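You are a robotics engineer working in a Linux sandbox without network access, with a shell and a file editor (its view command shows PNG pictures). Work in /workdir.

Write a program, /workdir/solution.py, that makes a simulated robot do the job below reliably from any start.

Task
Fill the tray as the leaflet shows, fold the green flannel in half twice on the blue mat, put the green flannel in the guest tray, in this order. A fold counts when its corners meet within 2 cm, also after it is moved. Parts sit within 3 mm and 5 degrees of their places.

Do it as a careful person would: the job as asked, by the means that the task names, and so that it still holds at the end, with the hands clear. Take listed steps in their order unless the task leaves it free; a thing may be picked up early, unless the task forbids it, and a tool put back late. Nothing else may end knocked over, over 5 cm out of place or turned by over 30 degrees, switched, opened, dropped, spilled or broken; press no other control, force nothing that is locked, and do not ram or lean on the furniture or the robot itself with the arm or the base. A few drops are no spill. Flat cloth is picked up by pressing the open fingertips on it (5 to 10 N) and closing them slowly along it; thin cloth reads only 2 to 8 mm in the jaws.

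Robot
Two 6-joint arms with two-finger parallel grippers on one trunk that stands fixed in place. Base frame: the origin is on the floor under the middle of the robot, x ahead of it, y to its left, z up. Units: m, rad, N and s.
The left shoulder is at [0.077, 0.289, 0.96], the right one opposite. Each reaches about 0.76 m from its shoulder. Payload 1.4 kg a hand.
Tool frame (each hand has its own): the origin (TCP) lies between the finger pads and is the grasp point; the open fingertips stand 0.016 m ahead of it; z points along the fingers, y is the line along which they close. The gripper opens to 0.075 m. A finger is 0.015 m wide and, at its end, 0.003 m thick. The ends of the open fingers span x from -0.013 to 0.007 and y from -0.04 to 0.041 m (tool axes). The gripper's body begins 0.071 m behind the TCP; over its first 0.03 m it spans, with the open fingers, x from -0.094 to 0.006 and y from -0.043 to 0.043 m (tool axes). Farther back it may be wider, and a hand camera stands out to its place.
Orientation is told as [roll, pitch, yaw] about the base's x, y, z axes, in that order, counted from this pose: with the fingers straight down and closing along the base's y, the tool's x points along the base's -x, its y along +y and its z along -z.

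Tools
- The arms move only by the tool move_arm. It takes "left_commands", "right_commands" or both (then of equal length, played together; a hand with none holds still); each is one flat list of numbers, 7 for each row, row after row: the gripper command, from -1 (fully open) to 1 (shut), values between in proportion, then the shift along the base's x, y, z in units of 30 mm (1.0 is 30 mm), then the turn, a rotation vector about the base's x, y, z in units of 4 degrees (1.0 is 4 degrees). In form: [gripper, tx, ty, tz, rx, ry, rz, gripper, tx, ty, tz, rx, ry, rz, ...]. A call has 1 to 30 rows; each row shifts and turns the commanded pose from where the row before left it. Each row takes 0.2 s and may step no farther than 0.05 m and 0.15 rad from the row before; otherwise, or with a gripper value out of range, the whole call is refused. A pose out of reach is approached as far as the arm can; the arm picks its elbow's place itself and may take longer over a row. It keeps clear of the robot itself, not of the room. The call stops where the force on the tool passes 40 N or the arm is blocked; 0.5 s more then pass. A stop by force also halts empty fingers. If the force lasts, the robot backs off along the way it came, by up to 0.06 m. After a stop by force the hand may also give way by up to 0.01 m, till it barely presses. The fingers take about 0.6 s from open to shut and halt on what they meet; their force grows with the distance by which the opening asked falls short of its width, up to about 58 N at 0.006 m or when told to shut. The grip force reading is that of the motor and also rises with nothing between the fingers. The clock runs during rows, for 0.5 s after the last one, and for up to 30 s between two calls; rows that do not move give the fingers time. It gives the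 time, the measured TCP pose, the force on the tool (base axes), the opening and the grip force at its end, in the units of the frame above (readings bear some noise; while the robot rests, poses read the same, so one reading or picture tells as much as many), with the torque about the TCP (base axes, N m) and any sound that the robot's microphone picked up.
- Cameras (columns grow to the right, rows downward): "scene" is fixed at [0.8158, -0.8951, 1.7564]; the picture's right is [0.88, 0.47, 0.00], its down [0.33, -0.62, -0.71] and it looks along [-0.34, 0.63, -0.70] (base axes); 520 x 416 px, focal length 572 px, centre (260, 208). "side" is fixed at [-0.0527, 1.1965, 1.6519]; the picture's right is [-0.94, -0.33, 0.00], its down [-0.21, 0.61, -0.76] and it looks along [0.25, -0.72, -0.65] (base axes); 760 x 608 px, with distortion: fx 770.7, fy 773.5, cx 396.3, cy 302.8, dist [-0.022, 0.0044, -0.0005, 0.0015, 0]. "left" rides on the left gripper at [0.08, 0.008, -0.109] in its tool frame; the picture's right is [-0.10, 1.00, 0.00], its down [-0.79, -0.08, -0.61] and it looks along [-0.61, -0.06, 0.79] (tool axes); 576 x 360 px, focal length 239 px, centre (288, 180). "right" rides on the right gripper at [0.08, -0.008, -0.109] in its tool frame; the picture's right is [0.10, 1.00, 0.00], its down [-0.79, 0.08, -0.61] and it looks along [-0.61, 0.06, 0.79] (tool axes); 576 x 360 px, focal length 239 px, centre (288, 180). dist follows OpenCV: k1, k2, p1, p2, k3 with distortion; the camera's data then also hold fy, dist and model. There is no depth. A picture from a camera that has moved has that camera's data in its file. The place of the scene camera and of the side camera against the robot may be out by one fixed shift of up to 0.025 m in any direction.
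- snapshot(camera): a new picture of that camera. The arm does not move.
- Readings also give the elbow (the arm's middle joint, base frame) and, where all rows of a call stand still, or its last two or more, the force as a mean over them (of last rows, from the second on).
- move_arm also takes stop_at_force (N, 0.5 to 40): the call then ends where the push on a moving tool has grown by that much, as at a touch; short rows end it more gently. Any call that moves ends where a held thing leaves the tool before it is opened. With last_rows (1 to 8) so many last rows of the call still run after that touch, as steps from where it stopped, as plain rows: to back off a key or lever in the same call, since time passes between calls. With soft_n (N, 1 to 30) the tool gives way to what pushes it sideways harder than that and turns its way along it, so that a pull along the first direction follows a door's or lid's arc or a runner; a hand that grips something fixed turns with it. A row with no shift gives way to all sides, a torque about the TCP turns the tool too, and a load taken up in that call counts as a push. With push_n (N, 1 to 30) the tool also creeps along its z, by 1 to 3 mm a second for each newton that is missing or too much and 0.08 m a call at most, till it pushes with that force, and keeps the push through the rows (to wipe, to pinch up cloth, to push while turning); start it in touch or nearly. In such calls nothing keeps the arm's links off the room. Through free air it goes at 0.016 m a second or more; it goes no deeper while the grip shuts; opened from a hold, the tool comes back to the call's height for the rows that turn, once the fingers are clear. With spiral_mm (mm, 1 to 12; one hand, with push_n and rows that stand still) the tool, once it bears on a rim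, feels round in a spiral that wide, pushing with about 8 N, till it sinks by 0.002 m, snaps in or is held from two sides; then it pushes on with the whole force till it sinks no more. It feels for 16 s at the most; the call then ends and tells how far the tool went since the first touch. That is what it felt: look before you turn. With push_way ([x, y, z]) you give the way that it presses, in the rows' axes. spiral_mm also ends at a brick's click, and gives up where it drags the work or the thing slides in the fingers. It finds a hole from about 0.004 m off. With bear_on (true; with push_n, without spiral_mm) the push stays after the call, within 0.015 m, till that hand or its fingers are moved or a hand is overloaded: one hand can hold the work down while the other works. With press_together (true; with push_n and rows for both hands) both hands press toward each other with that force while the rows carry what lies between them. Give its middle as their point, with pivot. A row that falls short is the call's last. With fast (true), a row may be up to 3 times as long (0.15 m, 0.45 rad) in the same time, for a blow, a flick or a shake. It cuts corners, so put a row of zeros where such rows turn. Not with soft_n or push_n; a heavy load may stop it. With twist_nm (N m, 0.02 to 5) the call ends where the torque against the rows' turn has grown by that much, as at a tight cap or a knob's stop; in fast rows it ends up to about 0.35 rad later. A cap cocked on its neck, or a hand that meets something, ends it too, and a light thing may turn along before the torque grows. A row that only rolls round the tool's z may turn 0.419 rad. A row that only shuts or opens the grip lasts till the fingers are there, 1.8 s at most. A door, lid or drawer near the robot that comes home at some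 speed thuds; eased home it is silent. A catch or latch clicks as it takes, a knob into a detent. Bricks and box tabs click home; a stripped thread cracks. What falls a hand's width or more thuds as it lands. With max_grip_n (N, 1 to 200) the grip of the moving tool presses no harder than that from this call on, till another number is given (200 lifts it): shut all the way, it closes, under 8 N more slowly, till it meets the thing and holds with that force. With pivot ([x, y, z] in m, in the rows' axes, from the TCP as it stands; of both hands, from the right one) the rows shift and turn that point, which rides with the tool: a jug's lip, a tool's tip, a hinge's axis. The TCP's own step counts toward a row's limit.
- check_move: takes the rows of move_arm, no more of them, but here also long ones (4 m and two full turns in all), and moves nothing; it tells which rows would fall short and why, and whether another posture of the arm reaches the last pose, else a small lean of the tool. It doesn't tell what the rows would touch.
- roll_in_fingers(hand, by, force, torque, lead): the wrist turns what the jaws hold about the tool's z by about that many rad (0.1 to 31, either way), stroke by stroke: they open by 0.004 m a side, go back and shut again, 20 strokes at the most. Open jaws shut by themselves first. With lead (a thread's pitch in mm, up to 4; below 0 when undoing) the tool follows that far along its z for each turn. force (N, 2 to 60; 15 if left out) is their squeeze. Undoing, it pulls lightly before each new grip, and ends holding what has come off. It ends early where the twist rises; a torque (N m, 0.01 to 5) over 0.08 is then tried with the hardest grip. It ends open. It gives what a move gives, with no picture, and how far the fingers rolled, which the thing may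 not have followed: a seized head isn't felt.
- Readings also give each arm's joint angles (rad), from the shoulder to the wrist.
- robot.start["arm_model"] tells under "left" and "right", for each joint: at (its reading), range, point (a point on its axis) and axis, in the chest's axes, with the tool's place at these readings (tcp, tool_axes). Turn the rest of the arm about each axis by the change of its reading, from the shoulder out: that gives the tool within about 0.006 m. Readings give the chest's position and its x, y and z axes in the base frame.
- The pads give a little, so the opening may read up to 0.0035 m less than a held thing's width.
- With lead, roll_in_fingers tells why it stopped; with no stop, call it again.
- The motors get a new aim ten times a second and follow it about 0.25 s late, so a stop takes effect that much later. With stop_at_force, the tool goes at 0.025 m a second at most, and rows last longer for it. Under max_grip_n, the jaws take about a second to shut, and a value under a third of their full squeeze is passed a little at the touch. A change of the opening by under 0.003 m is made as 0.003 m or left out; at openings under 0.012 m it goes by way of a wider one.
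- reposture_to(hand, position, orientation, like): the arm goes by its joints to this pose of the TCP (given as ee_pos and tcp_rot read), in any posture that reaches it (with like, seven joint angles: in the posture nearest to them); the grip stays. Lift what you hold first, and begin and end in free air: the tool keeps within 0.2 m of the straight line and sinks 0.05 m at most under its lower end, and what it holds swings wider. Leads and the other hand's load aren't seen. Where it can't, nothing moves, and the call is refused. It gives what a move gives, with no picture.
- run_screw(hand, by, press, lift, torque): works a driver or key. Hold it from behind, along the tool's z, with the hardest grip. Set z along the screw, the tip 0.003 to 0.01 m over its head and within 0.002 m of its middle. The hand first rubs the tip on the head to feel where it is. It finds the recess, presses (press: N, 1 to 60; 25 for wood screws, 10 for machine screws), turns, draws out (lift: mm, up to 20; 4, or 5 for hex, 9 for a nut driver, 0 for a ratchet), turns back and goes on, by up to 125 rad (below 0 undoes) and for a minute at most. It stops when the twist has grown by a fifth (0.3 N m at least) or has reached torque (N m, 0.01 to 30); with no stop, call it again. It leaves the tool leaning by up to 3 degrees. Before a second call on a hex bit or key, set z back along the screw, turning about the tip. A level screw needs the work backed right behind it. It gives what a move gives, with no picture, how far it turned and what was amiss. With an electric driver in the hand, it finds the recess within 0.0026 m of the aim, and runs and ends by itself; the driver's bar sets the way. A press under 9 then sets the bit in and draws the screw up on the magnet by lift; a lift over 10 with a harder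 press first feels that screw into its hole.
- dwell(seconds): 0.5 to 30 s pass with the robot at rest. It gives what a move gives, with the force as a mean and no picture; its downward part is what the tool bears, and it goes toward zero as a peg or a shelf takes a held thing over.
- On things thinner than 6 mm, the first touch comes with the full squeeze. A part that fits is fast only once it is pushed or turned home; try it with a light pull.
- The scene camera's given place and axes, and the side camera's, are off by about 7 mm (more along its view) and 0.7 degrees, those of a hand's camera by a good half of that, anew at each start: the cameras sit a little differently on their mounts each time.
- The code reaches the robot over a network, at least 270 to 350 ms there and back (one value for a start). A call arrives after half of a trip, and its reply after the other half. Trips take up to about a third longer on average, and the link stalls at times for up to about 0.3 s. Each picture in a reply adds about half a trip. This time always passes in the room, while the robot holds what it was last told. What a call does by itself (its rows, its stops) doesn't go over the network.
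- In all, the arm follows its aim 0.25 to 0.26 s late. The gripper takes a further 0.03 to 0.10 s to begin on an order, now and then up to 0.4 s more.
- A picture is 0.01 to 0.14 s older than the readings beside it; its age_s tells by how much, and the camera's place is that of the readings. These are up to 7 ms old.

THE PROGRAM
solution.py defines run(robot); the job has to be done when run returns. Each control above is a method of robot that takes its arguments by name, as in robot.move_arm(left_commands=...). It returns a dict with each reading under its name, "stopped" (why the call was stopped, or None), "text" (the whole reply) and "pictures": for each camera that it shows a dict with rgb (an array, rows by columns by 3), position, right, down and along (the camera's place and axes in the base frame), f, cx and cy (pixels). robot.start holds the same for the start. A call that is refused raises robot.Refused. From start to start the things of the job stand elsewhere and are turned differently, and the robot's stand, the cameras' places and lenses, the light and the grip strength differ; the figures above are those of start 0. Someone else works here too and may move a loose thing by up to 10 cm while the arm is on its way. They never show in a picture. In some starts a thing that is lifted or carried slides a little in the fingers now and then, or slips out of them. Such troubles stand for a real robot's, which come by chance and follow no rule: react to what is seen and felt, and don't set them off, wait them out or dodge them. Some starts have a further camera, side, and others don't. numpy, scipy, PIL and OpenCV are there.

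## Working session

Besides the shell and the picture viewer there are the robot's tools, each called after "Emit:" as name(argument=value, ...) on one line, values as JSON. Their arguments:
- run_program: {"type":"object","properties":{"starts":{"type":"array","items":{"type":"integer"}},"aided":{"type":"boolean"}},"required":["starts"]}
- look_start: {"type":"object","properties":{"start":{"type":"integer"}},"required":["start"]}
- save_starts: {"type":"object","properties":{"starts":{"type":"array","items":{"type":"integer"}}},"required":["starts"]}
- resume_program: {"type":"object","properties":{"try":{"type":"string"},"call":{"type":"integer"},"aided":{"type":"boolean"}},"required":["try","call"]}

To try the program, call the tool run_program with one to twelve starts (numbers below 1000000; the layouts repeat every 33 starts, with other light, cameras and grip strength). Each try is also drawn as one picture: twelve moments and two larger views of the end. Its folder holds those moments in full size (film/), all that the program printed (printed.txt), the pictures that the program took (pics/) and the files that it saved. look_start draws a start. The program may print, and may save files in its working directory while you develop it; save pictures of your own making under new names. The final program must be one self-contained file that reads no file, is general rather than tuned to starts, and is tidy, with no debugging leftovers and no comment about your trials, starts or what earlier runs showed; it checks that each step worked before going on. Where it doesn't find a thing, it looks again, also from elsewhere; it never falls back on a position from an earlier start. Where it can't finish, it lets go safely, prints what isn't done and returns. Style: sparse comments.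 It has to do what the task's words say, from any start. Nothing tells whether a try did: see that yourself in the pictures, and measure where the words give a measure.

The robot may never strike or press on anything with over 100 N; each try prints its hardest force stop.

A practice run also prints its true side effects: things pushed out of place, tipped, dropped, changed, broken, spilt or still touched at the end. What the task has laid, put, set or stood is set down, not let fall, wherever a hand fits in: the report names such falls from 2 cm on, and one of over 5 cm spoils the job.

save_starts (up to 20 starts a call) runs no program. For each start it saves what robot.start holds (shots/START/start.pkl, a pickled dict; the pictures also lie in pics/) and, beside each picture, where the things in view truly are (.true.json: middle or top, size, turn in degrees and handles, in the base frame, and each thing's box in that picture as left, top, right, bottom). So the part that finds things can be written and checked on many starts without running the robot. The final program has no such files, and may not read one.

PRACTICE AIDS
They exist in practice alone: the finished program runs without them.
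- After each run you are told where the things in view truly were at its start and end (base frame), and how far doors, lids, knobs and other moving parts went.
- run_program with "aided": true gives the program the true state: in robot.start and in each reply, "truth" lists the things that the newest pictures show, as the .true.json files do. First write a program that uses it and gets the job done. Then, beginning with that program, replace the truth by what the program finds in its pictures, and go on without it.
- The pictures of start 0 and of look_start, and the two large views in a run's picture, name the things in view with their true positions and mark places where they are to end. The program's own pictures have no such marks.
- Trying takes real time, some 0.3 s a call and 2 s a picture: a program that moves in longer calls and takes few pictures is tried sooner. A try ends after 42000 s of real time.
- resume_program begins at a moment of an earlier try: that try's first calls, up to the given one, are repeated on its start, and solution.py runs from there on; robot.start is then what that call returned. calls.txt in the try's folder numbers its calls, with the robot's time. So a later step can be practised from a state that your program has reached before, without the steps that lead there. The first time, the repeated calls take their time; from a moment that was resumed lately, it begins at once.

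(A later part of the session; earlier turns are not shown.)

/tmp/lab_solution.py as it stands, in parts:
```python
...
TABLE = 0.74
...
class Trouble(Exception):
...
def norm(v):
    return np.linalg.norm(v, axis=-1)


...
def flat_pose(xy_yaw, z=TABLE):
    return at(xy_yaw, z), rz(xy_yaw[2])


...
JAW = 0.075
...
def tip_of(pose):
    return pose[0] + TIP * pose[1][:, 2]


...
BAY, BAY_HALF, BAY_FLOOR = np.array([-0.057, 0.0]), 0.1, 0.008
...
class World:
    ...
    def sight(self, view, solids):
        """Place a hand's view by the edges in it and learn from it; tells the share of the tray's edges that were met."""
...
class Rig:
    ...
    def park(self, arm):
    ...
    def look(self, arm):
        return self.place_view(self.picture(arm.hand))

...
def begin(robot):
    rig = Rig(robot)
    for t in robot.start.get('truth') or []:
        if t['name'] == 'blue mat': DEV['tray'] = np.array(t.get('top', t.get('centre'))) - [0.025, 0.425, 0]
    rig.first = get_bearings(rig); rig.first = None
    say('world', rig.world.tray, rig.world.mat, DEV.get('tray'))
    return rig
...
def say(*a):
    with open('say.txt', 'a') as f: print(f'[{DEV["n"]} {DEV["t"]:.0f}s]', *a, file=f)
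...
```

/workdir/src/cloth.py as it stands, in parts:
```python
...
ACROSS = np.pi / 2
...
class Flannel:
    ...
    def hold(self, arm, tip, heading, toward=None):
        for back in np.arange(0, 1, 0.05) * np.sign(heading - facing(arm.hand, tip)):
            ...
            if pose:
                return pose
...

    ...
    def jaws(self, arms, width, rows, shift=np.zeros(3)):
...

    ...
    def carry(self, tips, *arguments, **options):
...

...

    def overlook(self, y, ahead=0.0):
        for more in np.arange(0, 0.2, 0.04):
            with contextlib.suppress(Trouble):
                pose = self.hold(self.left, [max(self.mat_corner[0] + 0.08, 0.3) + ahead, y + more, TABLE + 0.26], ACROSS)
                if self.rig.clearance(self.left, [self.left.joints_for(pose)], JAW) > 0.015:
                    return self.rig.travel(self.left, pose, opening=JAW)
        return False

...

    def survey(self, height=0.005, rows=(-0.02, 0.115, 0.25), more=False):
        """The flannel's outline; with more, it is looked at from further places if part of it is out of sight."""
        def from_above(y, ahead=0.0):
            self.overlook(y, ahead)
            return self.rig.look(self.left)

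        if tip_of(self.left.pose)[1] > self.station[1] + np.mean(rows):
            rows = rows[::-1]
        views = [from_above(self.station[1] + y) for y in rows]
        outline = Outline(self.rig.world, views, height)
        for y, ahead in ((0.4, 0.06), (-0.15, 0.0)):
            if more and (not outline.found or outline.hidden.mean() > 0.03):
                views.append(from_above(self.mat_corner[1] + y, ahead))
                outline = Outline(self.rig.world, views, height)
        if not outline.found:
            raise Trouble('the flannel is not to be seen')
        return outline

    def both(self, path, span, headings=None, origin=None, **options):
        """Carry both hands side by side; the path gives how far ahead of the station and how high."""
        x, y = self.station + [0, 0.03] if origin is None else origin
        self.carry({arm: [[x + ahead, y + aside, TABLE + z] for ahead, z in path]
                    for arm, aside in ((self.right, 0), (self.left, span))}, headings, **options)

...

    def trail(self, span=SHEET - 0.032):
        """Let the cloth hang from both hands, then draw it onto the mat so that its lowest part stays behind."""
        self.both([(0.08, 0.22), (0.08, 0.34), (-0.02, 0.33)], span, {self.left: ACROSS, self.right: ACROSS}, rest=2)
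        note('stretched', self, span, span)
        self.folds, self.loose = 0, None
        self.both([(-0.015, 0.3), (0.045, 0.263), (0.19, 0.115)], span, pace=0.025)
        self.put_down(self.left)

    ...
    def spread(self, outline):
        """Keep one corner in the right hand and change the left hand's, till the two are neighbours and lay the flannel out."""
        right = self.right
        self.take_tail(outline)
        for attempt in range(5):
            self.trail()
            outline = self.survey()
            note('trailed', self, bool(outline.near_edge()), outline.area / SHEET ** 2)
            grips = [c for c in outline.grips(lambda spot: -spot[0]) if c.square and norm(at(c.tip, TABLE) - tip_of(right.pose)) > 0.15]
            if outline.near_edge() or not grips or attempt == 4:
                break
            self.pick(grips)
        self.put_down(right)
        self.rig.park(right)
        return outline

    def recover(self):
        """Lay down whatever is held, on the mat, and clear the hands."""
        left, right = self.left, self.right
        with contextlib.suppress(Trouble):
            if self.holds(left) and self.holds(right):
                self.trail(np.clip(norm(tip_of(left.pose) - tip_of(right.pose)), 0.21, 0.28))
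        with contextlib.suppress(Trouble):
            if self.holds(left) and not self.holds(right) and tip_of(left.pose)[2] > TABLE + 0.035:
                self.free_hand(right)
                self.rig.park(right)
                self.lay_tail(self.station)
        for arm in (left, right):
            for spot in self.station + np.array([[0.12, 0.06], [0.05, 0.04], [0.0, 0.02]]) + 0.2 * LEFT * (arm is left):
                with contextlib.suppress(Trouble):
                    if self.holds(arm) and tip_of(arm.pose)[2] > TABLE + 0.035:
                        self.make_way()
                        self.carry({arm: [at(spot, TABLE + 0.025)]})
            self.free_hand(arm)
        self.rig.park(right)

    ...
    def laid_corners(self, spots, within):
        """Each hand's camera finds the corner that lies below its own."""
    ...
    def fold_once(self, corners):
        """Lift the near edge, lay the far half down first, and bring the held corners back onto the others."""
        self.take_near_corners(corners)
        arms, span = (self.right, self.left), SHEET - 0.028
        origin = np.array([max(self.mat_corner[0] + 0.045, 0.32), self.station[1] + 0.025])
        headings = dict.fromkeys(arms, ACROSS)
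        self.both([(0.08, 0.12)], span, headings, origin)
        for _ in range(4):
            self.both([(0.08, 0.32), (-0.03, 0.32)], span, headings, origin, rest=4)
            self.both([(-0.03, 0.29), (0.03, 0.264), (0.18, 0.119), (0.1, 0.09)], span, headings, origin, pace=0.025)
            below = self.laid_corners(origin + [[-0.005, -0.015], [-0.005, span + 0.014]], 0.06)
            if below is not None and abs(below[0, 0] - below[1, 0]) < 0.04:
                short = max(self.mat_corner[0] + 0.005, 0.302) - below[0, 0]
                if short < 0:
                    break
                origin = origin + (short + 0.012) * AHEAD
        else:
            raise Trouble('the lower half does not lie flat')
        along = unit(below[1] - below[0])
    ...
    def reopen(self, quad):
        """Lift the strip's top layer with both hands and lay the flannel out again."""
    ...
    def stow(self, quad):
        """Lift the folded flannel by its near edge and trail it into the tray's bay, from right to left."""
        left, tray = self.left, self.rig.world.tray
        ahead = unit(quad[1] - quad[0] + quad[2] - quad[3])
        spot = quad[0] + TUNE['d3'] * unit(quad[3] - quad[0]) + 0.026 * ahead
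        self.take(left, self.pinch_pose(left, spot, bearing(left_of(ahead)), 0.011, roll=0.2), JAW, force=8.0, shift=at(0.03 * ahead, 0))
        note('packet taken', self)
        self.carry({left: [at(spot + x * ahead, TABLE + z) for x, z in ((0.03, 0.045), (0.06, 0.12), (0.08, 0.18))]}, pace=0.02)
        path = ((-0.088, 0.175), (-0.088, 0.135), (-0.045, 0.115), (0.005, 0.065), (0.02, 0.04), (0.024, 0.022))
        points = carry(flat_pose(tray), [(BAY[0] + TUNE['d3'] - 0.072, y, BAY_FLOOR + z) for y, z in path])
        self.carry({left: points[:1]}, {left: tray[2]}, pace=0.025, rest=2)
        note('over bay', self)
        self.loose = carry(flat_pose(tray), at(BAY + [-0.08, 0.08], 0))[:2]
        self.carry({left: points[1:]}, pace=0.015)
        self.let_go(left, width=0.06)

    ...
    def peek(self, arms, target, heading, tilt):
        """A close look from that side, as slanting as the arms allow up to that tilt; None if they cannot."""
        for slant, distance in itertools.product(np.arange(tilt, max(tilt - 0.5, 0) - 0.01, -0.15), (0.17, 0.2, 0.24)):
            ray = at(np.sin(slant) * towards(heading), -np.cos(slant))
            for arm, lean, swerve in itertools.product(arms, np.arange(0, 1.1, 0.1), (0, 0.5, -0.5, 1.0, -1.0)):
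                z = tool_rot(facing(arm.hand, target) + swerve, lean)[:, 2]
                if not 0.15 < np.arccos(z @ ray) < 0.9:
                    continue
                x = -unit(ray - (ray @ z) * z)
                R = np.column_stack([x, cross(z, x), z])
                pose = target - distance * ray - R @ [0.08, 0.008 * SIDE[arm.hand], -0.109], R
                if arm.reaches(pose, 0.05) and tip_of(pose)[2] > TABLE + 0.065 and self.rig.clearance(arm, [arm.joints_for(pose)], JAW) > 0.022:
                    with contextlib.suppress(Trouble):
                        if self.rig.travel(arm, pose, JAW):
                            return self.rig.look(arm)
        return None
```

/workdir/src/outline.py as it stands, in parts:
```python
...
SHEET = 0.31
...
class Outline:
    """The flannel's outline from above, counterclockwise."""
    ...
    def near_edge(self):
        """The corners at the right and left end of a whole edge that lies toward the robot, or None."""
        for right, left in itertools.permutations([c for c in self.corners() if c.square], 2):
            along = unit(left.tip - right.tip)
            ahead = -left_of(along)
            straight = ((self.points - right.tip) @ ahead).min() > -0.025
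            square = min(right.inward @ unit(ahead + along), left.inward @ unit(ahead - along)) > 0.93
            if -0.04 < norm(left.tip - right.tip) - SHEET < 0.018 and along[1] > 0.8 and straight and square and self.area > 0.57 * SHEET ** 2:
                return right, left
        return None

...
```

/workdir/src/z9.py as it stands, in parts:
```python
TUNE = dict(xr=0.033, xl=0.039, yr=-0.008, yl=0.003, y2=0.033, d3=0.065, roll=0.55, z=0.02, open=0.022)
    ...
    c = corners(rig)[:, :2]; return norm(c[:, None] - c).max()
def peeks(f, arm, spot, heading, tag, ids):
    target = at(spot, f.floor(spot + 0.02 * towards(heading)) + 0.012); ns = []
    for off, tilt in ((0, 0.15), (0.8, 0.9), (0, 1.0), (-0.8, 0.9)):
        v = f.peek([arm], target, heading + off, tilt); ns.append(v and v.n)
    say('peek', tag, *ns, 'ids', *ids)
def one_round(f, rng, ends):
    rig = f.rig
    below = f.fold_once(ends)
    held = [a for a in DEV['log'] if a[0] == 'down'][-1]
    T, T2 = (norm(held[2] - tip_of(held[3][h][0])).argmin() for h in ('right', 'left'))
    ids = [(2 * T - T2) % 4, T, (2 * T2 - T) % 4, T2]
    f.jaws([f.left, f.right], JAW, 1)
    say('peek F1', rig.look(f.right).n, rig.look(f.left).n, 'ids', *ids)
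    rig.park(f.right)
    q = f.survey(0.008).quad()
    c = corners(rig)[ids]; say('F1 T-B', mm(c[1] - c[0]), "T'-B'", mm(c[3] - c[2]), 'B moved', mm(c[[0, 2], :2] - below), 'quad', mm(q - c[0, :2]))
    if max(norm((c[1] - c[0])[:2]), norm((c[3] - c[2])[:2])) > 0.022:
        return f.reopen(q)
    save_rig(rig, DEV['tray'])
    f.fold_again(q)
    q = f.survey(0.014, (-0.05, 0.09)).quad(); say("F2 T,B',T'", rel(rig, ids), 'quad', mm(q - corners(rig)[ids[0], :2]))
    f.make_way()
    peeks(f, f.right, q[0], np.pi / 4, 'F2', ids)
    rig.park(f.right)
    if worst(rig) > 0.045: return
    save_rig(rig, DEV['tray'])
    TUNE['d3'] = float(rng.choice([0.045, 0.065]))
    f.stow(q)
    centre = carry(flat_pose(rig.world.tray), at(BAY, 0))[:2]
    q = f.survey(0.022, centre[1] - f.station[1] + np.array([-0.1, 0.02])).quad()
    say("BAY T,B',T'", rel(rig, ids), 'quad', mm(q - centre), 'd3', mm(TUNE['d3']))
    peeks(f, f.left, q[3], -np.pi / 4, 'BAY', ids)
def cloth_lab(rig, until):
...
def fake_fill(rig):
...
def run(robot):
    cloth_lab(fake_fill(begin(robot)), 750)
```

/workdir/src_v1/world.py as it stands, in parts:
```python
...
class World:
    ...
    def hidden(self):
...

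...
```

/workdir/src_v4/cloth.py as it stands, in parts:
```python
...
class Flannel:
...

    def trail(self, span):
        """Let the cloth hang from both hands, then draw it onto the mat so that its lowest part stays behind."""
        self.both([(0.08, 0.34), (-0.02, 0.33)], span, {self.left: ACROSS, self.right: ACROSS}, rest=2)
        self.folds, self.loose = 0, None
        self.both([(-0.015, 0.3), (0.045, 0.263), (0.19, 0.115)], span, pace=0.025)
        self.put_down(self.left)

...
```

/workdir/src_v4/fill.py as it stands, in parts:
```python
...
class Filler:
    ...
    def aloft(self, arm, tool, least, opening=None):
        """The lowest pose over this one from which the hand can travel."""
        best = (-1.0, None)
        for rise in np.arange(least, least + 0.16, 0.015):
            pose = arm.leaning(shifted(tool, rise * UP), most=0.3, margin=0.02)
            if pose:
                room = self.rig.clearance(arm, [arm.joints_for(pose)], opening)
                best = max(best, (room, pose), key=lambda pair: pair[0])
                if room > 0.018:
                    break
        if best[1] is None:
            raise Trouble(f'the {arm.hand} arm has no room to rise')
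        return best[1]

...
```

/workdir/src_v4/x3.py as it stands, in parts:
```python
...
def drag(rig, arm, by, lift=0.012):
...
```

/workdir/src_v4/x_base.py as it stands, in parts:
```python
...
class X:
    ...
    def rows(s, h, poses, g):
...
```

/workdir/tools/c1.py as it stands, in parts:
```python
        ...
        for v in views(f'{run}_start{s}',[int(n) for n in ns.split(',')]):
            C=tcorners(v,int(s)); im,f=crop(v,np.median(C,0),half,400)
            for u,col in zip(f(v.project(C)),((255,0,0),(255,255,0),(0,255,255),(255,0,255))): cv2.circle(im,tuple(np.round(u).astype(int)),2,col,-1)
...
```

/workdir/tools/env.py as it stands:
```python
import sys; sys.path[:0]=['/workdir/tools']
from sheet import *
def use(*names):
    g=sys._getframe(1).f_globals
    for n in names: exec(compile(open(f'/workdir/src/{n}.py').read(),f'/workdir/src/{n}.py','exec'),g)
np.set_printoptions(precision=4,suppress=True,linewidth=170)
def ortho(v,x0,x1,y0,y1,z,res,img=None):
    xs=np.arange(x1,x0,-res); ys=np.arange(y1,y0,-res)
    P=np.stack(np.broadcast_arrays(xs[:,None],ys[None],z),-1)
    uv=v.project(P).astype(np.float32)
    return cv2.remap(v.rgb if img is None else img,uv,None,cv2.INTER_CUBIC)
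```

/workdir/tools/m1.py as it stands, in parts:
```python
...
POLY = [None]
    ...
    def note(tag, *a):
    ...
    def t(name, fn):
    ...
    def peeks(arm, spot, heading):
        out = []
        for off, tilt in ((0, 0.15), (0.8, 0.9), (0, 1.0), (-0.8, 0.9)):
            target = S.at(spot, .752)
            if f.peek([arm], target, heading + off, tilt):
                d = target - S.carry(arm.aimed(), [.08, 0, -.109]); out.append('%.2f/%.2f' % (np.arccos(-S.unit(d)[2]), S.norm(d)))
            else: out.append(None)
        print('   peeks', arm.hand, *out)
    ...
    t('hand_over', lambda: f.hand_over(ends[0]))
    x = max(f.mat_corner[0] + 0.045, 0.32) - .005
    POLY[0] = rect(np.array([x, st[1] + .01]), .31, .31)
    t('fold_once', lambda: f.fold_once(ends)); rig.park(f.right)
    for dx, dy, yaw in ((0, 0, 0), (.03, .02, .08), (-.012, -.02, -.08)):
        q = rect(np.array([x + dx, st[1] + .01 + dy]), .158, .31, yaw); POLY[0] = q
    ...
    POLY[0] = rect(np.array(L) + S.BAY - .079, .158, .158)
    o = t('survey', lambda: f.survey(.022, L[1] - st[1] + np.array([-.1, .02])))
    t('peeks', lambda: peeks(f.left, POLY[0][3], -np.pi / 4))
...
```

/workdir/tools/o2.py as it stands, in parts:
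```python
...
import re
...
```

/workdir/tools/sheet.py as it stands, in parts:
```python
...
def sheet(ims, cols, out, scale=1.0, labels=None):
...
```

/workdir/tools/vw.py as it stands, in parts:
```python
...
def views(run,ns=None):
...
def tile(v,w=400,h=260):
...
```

View /workdir/v/a.png

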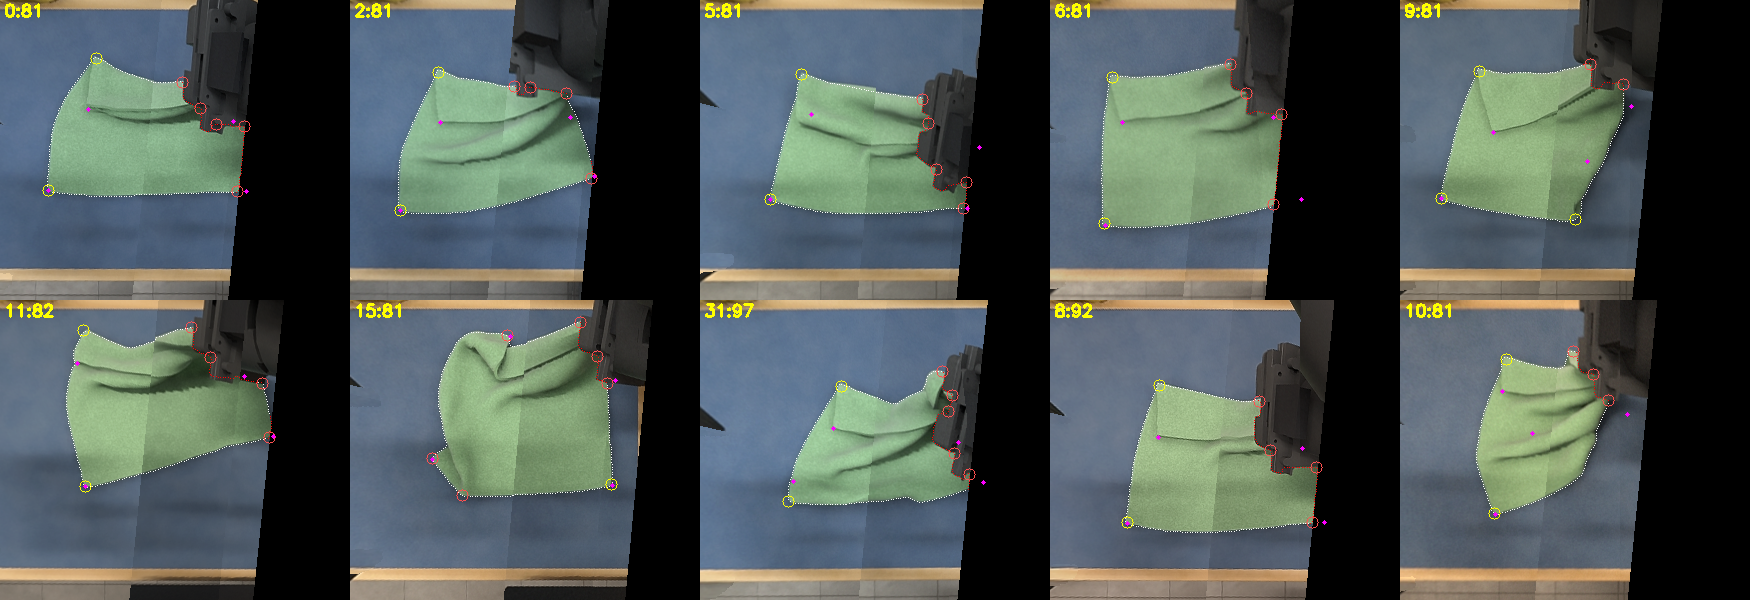

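```bash
cd /workdir; grep -h "near taken\|laid\|down " runs/045_start{27,8,20}/say.txt | cut -c1-220; cd tools; python3 - <<'E'
from vw import *
import re
ims=[];lab=[]
for s,k in ((27,0),(27,3),(27,4),(8,0),(8,3),(20,0)):
    ns=[int(m.group(1)) for l in open(f'/workdir/runs/045_start{s}/say.txt') for m in [re.match(r'\[(\d+) \d+s\] laid',l)] if m]
    for v in views(f'045_start{s}',[ns[k]-1,ns[k]]): ims.append(tile(v)); lab.append(f'{s}:{v.n}{v.camera}')
sheet(ims,4,'../v/a.png',1,lab)
E
```

```text
[96 247s] near taken | T ((320,255,20),(447,269,14),(456,544,8),(341,572,11)) open 0.66 | l 3 (1,5,2) w4.0 | r 0 (-4,-25,4) w6.5
[101 258s] laid [(300,261) (295,574)] | T ((413,252,81),(303,259,8),(300,570,3),(420,566,86)) open 0.59 | l 3 (-0,5,2) w4.0 | r 0 (-5,-25,-0) w6.5
[105 269s] laid [None (303,576)] | T ((425,251,78),(311,261,8),(308,572,3),(435,565,86)) open 0.6 | l 3 (0,4,2) w4.0 | r 0 (-6,-25,0) w6.5
[109 279s] laid [None (304,576)] | T ((426,252,83),(309,263,8),(308,573,3),(436,566,85)) open 0.59 | l 3 (1,5,2) w4.0 | r 0 (-5,-25,1) w6.5
[113 290s] laid [None (308,577)] | T ((427,250,78),(308,265,8),(312,575,3),(438,565,86)) open 0.59 | l 3 (1,5,2) w4.0 | r 0 (-5,-24,0) w6.5
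[138 365s] near taken | T ((376,306,10),(302,275,20),(314,576,11),(482,556,10)) open 0.64 | l 2 (1,8,1) w4.0 | r 1 (-1,1,13) w3.6
[143 377s] laid [None (287,573)] | T ((321,258,3),(415,273,90),(425,572,85),(287,572,3)) open 0.59 | l 2 (1,8,1) w3.6 | r 1 (-4,-1,12) w3.6
[147 388s] laid [None (294,574)] | T ((332,261,3),(420,273,89),(429,572,84),(294,575,3)) open 0.58 | l 2 (0,8,1) w3.6 | r 1 (-6,-1,12) w3.6
[151 398s] laid [None (290,579)] | T ((315,263,3),(413,277,98),(424,571,85),(290,579,3)) open 0.58 | l 2 (1,8,1) w3.6 | r 1 (-5,-0,12) w3.6
[155 409s] laid [(299,256) (288,576)] | T ((302,259,3),(415,277,99),(424,574,86),(288,576,3)) open 0.6 | l 2 (1,9,2) w3.6 | r 1 (-5,0,12) w3.6
[180 484s] near taken | T ((313,250,7),(420,291,14),(464,567,18),(285,566,11)) open 0.67 | l 3 (1,6,1) w4.0 | r 0 (0,-30,-2) w4.3
[185 496s] laid [(348,239) (322,555)] | T ((415,253,72),(350,239,8),(323,553,3),(423,566,86)) open 0.51 | l 3 (1,5,1) w4.0 | r 0 (-2,-27,-8) w4.3
[188 503s] down [(-1,4,18) (-2,-9,18)] ((-4,7,-0),(-4,-8,-6)) | T ((375,225,19),(349,239,9),(323,553,3),(359,545,20)) open 0.47 | l 3 (-1,6,2) w4.0 | r 0 (-4,-27,1) w4.3
[238 632s] near taken | T ((334,286,14),(403,577,13),(441,493,9),(515,203,22)) open 0.6 | l 1 (-1,3,5) w4.5 | r 0 (-11,-21,-3) w4.7
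[243 644s] laid [None (325,484)] | T ((418,213,95),(421,511,89),(323,482,6),(414,180,6)) open 0.43 | l 1 (-2,2,6) w4.1 | r 0 (-6,-23,-0) w4.5
[247 655s] laid [None (320,485)] | T ((417,212,92),(420,512,88),(318,483,6),(403,179,6)) open 0.44 | l 1 (-3,2,6) w4.1 | r 0 (-6,-24,0) w4.5
[251 665s] laid [None (318,487)] | T ((417,213,93),(421,512,88),(316,486,6),(397,179,6)) open 0.45 | l 1 (-2,2,6) w4.1 | r 0 (-6,-23,-0) w4.5
[255 676s] laid [None (321,487)] | T ((416,214,95),(420,513,89),(319,486,6),(398,179,6)) open 0.45 | l 1 (-3,2,6) w4.1 | r 0 (-6,-23,-1) w4.5
[233 576s] near taken | T ((468,525,9),(314,542,16),(320,234,33),(386,272,19)) open 0.58 | l 1 (-6,2,3) w4.5 | r 2 (-1,-24,13) w3.9
[238 588s] laid [None (310,565)] | T ((305,564,3),(415,549,88),(414,242,90),(342,258,3)) open 0.55 | l 1 (-6,3,2) w4.5 | r 2 (-8,-25,8) w3.9
[242 599s] laid [(315,252) (310,565)] | T ((307,565,3),(417,550,89),(413,244,95),(312,249,3)) open 0.56 | l 1 (-5,3,2) w4.5 | r 2 (-10,-23,9) w3.9
[245 605s] down [(-0,5,20) (-2,-6,19)] ((-0,8,4),(-7,-5,-4)) | T ((307,565,3),(341,553,21),(334,243,33),(312,249,3)) open 0.49 | l 1 (-7,3,2) w4.5 | r 2 (-14,-20,13) w3.9
```

View /workdir/v/a.png

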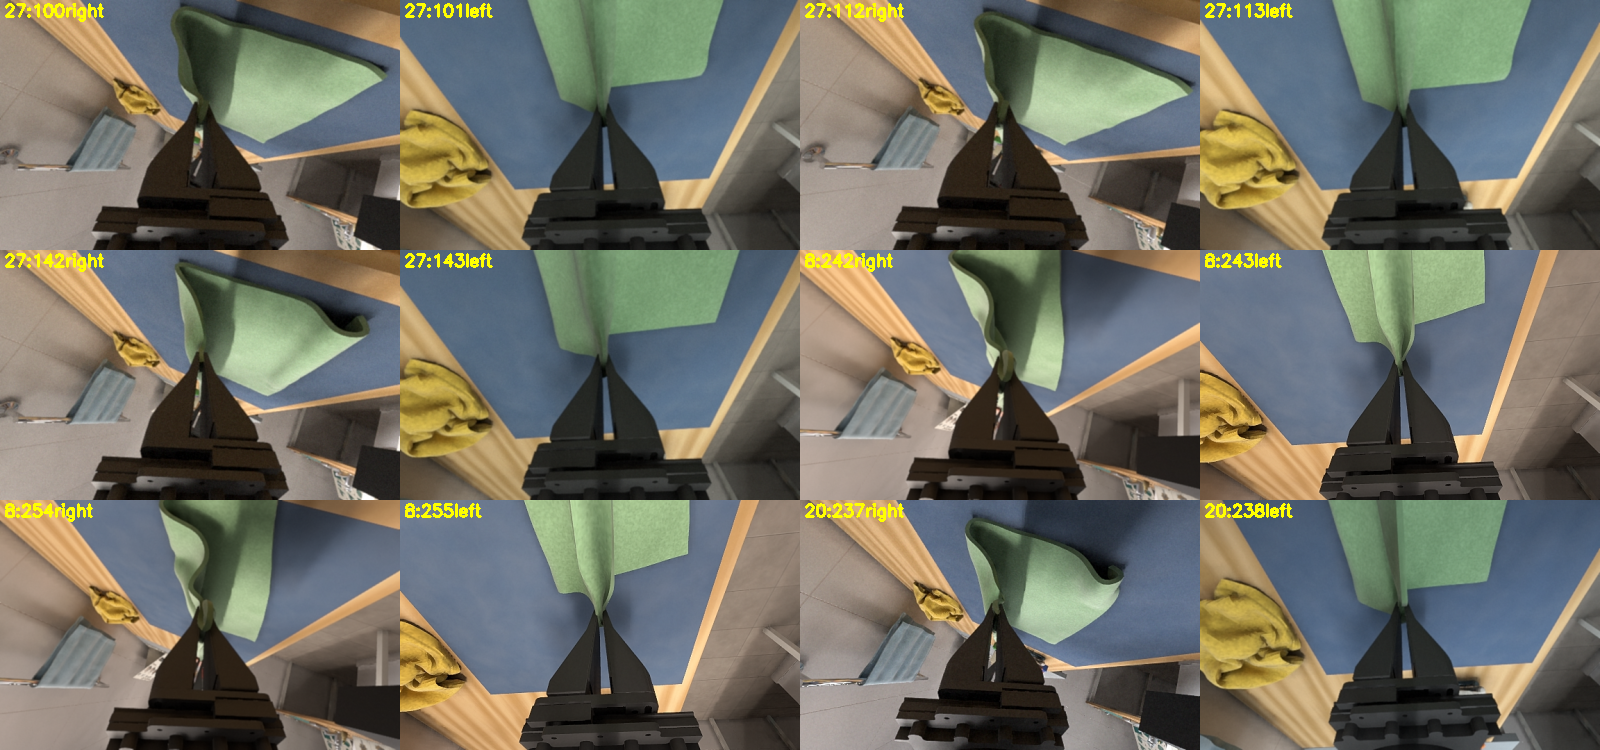

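```bash
cd /workdir; grep -h "peek" runs/045_start{20,27}/say.txt; cd tools; A=$(python3 - <<'E'
import re
out=[]
for s in (20,27):
    for l in open(f'/workdir/runs/045_start{s}/say.txt'):
        m=re.search(r'peek (F1|F2|BAY) (.*) ids',l)
        if m: out.append(f'045:{s}:'+','.join(n for n in m.group(2).split() if n!='None'))
print(' '.join(out))
E
); echo $A; sed -i 's/im,f=crop(v,np.median(C,0),half,400)/near=C[norm(C-v.pose[0])<norm(C-v.pose[0]).min()+.1]; im,f=crop(v,np.median(near,0),half,330)/' c1.py; python3 c1.py 0.05 $A
```

```text
[251 618s] peek F1 250 251 ids 3 2 0 1
[285 702s] peek F2 279 281 283 285 ids 3 2 0 1
[308 759s] peek BAY 304 306 None 308 ids 3 2 0 1
[194 516s] peek F1 193 194 ids 1 0 2 3
[228 600s] peek F2 222 224 226 228 ids 1 0 2 3
[251 664s] peek BAY 247 249 None 251 ids 1 0 2 3
045:20:250,251 045:20:279,281,283,285 045:20:304,306,308 045:27:193,194 045:27:222,224,226,228 045:27:247,249,251/workdir/tools/c1.py:9: RuntimeWarning: divide by zero encountered in scalar divide
  if gain: im=np.clip(im*(150/np.percentile(im[...,1],70)),0,255).astype(np.uint8)
/workdir/tools/c1.py:9: RuntimeWarning: invalid value encountered in multiply
  if gain: im=np.clip(im*(150/np.percentile(im[...,1],70)),0,255).astype(np.uint8)
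/workdir/tools/c1.py:9: RuntimeWarning: invalid value encountered in cast
  if gain: im=np.clip(im*(150/np.percentile(im[...,1],70)),0,255).astype(np.uint8)
```

View /workdir/v/a.png

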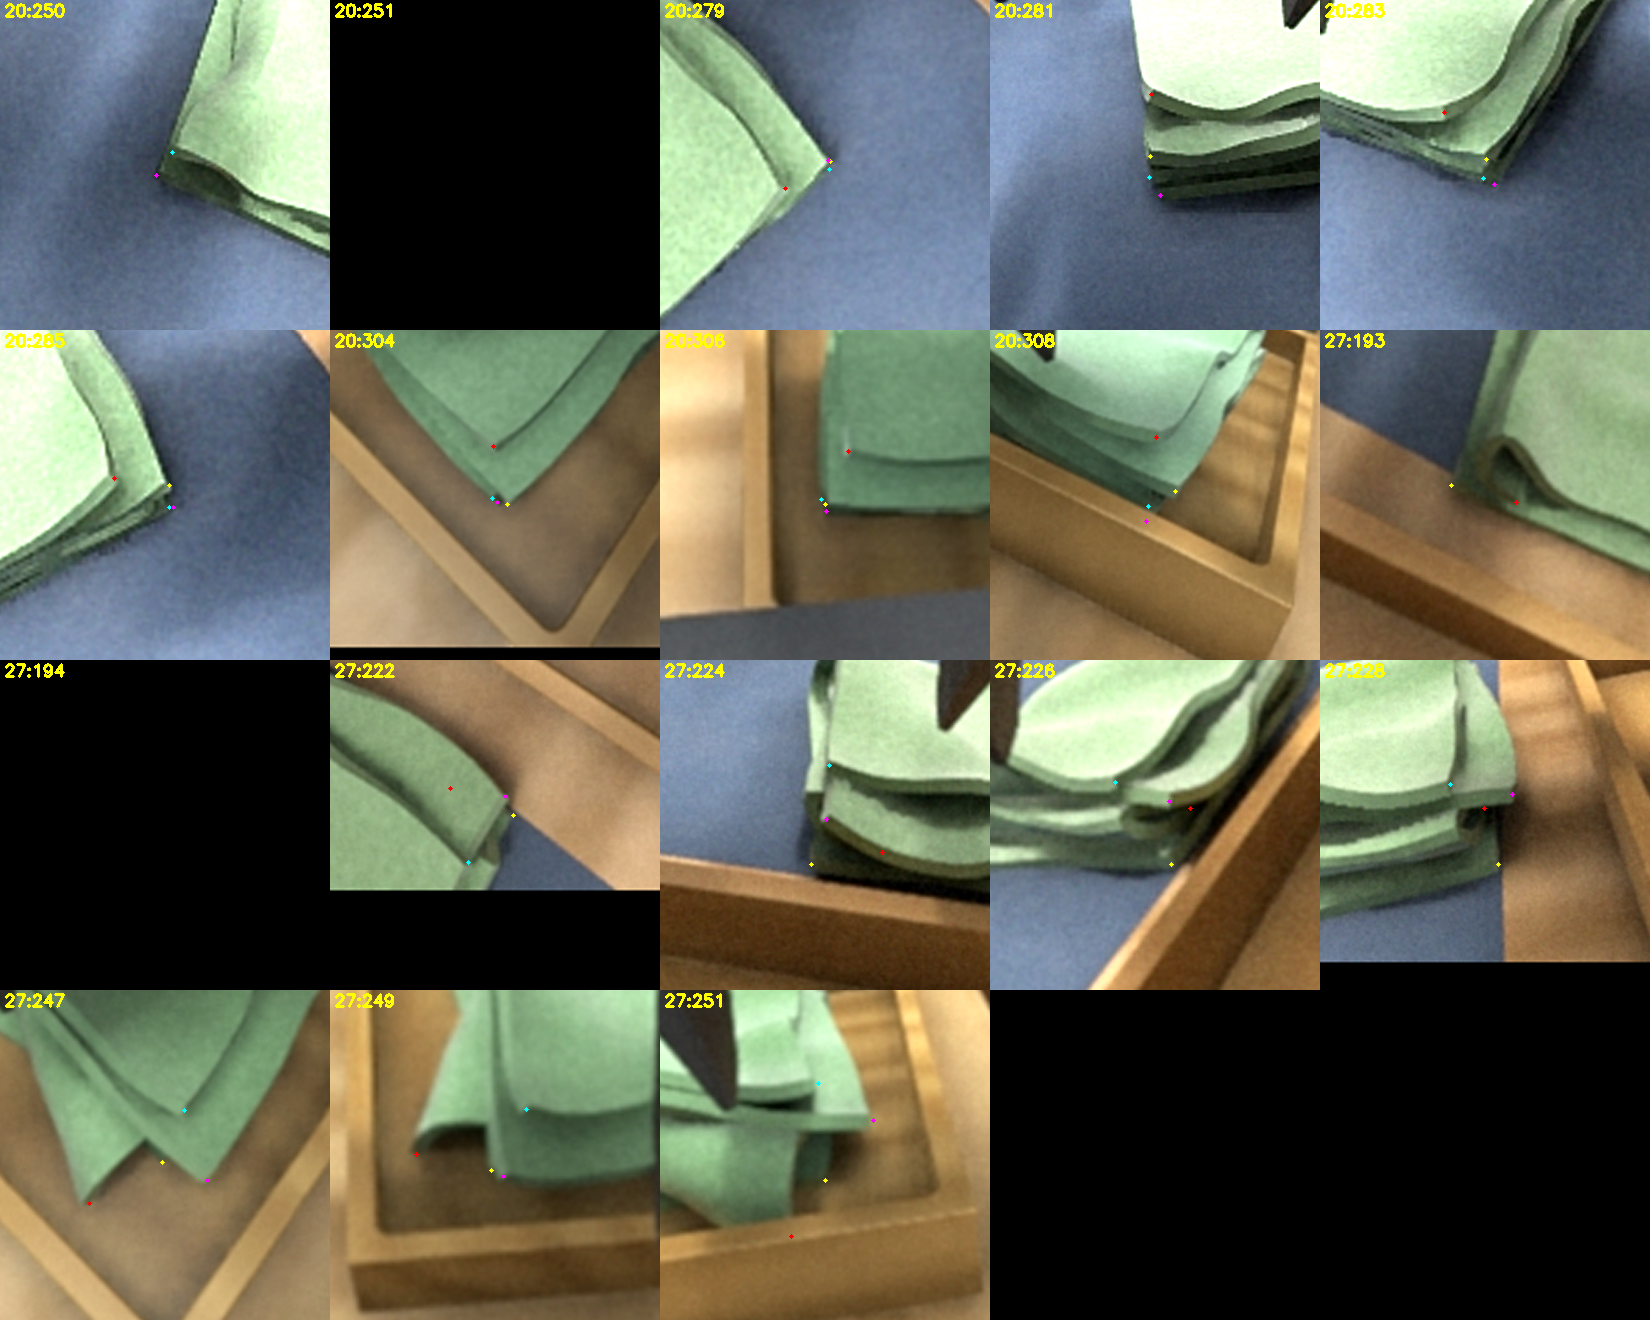

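```bash
cd /workdir
grep -h "BAY T" runs/045_start*/say.txt | cut -c1-200; python3 - <<'E'
p='src/cloth.py'; s=open(p).read()
def rep(a,b):
    global s
    assert s.count(a)==1,(a,s.count(a)); s=s.replace(a,b)
rep('''    def overlook(self, y, ahead=0.0):
        for more in np.arange(0, 0.2, 0.04):
            with contextlib.suppress(Trouble):
                pose = self.hold(self.left, [max(self.mat_corner[0] + 0.08, 0.3) + ahead, y + more, TABLE + 0.26], ACROSS)
''','''    def overlook(self, y, ahead=0.0, heading=ACROSS):
        for more in np.arange(0, 0.2, 0.04):
            with contextlib.suppress(Trouble):
                pose = self.hold(self.left, [max(self.mat_corner[0] + 0.08 + ahead, 0.3), y + more, TABLE + 0.26], heading)
''')
i=s.index("    def survey(self"); j=s.index("    def both(self")
s=s[:i]+'''    def survey(self, height=0.005, rows=(0.25, 0.11), more=False):
        """The flannel's outline; with more, it is looked at from further places if part of it is out of sight."""
        def from_above(*place):
            self.overlook(*place)
            return self.rig.look(self.left)

        views = [from_above(self.station[1] + y) for y in rows] + [from_above(self.station[1] + rows[-1], -0.04, 0.0)]
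        outline = Outline(self.rig.world, views, height)
        for y, ahead in ((0.0, 0.06), (0.4, 0.06), (-0.15, 0.0)):
            if more and (not outline.found or outline.hidden.mean() > 0.03):
                views.append(from_above(self.mat_corner[1] + y, ahead))
                outline = Outline(self.rig.world, views, height)
        if not outline.found:
            raise Trouble('the flannel is not to be seen')
        return outline

'''+s[j:]
rep('''    def trail(self, span=SHEET - 0.032):''','''    def trail(self, span):''')
rep('''[(0.08, 0.22), (0.08, 0.34), (-0.02, 0.33)], span, {self.left: ACROSS, self.right: ACROSS}, rest=2)
        note('stretched', self, span, span)''','''[(0.08, 0.22), (0.08, 0.33), (-0.025, 0.32)], span, {self.left: ACROSS, self.right: ACROSS}, rest=2)
        note('stretched', self, span, tip_of(self.left.pose)[1] - tip_of(self.right.pose)[1])''')
rep('''self.both([(-0.015, 0.3), (0.045, 0.263), (0.19, 0.115)], span, pace=0.025)''','''self.both([(-0.025, 0.28), (0.065, 0.235), (0.19, 0.11)], span, pace=0.025)''')
rep('''            self.trail()
''','''            self.trail(0.228 if attempt else 0.275)
''')
rep("np.clip(norm(tip_of(left.pose) - tip_of(right.pose)), 0.21, 0.28)","np.clip(norm(tip_of(left.pose) - tip_of(right.pose)), 0.21, 0.27)")
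rep('''            self.both([(0.08, 0.32), (-0.03, 0.32)], span, headings, origin, rest=4)
            self.both([(-0.03, 0.29), (0.03, 0.264), (0.18, 0.119), (0.1, 0.09)], span, headings, origin, pace=0.025)
            below = self.laid_corners(origin + [[-0.005, -0.015], [-0.005, span + 0.014]], 0.06)''','''            self.both([(0.08, 0.32), (-0.04, 0.32)], span, headings, origin, rest=4)
            self.both([(-0.04, 0.292), (0.075, 0.26), (0.19, 0.135), (0.17, 0.11), (0.1, 0.095)], span, headings, origin, pace=0.025)
            below = self.laid_corners(origin + [[0.015, -0.015], [0.015, span + 0.014]], 0.06)''')
rep("origin = np.array([max(self.mat_corner[0] + 0.045, 0.32), self.station[1] + 0.025])","origin = np.array([max(self.mat_corner[0] + 0.035, 0.31), self.station[1] + 0.025])")
rep('''points = carry(flat_pose(tray), [(BAY[0] + TUNE['d3'] - 0.072, y, BAY_FLOOR + z) for y, z in path])''','''points = carry(flat_pose(tray), [(BAY[0] + TUNE['d3'] - 0.072, y - 0.006, BAY_FLOOR + z) for y, z in path])''')
open(p,'w').write(s)
p='src/outline.py'; s=open(p).read()
rep("self.area > 0.57 * SHEET ** 2","self.area > 0.48 * SHEET ** 2")
open(p,'w').write(s)
p='src/z9.py'; s=open(p).read()
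rep('''def peeks(f, arm, spot, heading, tag, ids):''','''def peeks(f, arm, spot, heading, tag, ids, ways=((0, 0.15), (0.8, 0.9), (0, 1.0), (-0.8, 0.9))):''')
rep("for off, tilt in ((0, 0.15), (0.8, 0.9), (0, 1.0), (-0.8, 0.9)):","for off, tilt in ways:")
rep('''    f.jaws([f.left, f.right], JAW, 1)
    say('peek F1', rig.look(f.right).n, rig.look(f.left).n, 'ids', *ids)
    rig.park(f.right)
''','''    ways = ((0, 0.15), (0.6, 0.8), (-0.6, 0.8))
    peeks(f, f.left, below[1], -np.pi / 4, 'F1', ids[2:], ways)
    peeks(f, f.right, below[0], np.pi / 4, 'F1', ids[:2], ways)
    rig.park(f.right)
''')
rep("> 0.022:\n        return f.reopen(q)","> 0.018:\n        return f.reopen(q)")
rep("f.survey(0.014, (-0.05, 0.09))","f.survey(0.014, (0.0,))")
rep("f.survey(0.022, centre[1] - f.station[1] + np.array([-0.1, 0.02]))","f.survey(0.022, (centre[1] - f.station[1] - 0.02,))")
rep("cloth_lab(fake_fill(begin(robot)), 750)","cloth_lab(fake_fill(begin(robot)), 1150)")
open(p,'w').write(s)
E
./mk.sh setup parts plan outline cloth z0 z9 dev; cd tools; sed -i "s/L\[1\] - st\[1\] + np.array(\[-.1, .02\])/(L[1] - st[1] - .02,)/; s/x = max(f.mat_corner\[0\] + 0.045, 0.32) - .005/x = max(f.mat_corner[0] + 0.035, 0.31) + float(os.environ.get('X', .025))/" m1.py
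python3 - <<'E'
s=open('m1.py').read()
s=s.replace("    t('fold_once', lambda: f.fold_once(ends)); rig.park(f.right)","    t('fold_once', lambda: f.fold_once(ends)); t('peeks', lambda: peeks(f.left, POLY[0][3], -np.pi / 4)); t('peeks', lambda: peeks(f.right, POLY[0][0], np.pi / 4)); rig.park(f.right)")
s=s.replace("((0, 0, 0), (.03, .02, .08), (-.012, -.02, -.08))","((0, 0, 0), (.02, .02, .06), (-.025, -.02, -.08))")
open('m1.py','w').write(s)
E
(python3 m1.py 0 1 2 > /tmp/m1a.txt 2>&1 &  python3 m1.py 3 4 5 6 > /tmp/m1b.txt 2>&1; wait); cat /tmp/m1a.txt /tmp/m1b.txt | grep -v "   out" | cut -c1-170
```

```text
[302 745s] BAY T,B',T' ((1,1),(7,-8),(-5,0)) z(11,17,34,25) max 14 quad ((-79,-69),(73,-93),(90,72),(-71,87)) d3 45
[245 648s] BAY T,B',T' ((9,23),(-2,-9),(-17,-1)) z(11,11,40,29) max 35 quad ((-72,-85),(84,-70),(67,67),(-99,80)) d3 45
2390 solution.py
(0.455, 0) [0.33  0.197] [0.27  0.145]
   peeks left 0.17/0.20 0.91/0.20 0.86/0.24 None
   peeks right 0.11/0.20 0.90/0.17 0.98/0.20 0.74/0.17
   peeks right 0.11/0.20 0.90/0.17 0.98/0.20 0.74/0.17
   peeks left 0.16/0.20 0.57/0.17 1.01/0.17 0.88/0.17
(0.455, 0.1) [0.295 0.257] [0.27  0.245]
   peeks left 0.18/0.20 0.87/0.20 None None
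   peeks right 0.11/0.20 0.90/0.17 1.01/0.20 0.57/0.20
   peeks right 0.11/0.20 0.90/0.17 0.83/0.20 0.57/0.20
   reopen 0.02 TROUBLE the left hand cannot pinch the flannel where it lies [('reopen', 2150), ('hover', 1833)]
   peeks left 0.16/0.20 0.61/0.17 0.98/0.17 0.91/0.20
(0.505, 0.05) [0.348 0.215] [0.32  0.195]
   peeks left 0.18/0.20 0.92/0.17 0.86/0.24 None
   peeks right 0.11/0.20 0.91/0.17 0.98/0.20 0.73/0.20
   peeks right 0.11/0.20 0.91/0.17 0.98/0.20 0.73/0.20
   reopen 0.02 TROUBLE the left hand cannot pinch the flannel where it lies [('reopen', 2150), ('hover', 1833)]
   peeks left 0.16/0.20 0.90/0.17 0.98/0.20 0.91/0.17
(0.355, 0.05) [0.295 0.247] [0.17  0.195]
   peeks left 0.18/0.20 0.87/0.20 0.58/0.24 None
   peeks right 0.11/0.20 0.90/0.17 1.01/0.20 0.57/0.20
   peeks right 0.11/0.20 0.90/0.17 0.83/0.20 0.57/0.20
   reopen 0.02 TROUBLE the left hand cannot pinch the flannel where it lies [('reopen', 2150), ('hover', 1833)]
   peeks left 0.16/0.20 0.45/0.24 None 0.88/0.20
(0.355, -0.1) [0.295 0.15 ] [0.17  0.045]
   peeks left 0.16/0.20 0.91/0.17 0.86/0.24 None
   peeks right 0.11/0.20 0.91/0.17 0.98/0.20 0.75/0.17
   peeks right 0.11/0.20 0.91/0.17 0.98/0.20 0.75/0.17
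   peeks left 0.16/0.20 0.45/0.24 0.53/0.24 0.88/0.24
(0.505, -0.1) [0.38 0.15] [0.32  0.045]
   peeks left 0.16/0.20 0.90/0.17 1.01/0.24 0.45/0.20
   peeks right 0.11/0.20 0.92/0.17 0.98/0.17 0.90/0.17
   peeks right 0.11/0.20 0.92/0.17 0.98/0.17 0.90/0.17
   peeks left 0.19/0.20 0.74/0.20 1.00/0.17 0.92/0.20
(0.405, 0.1) [0.295 0.257] [0.22  0.245]
   peeks left 0.18/0.20 0.87/0.20 None None
   peeks right 0.11/0.20 0.90/0.17 1.01/0.20 0.57/0.20
   peeks right 0.11/0.20 0.90/0.17 0.83/0.20 0.57/0.20
   reopen 0.02 TROUBLE the left hand cannot pinch the flannel where it lies [('reopen', 2150), ('hover', 1833)]
   peeks left 0.16/0.20 0.60/0.24 0.55/0.24 0.91/0.20
```

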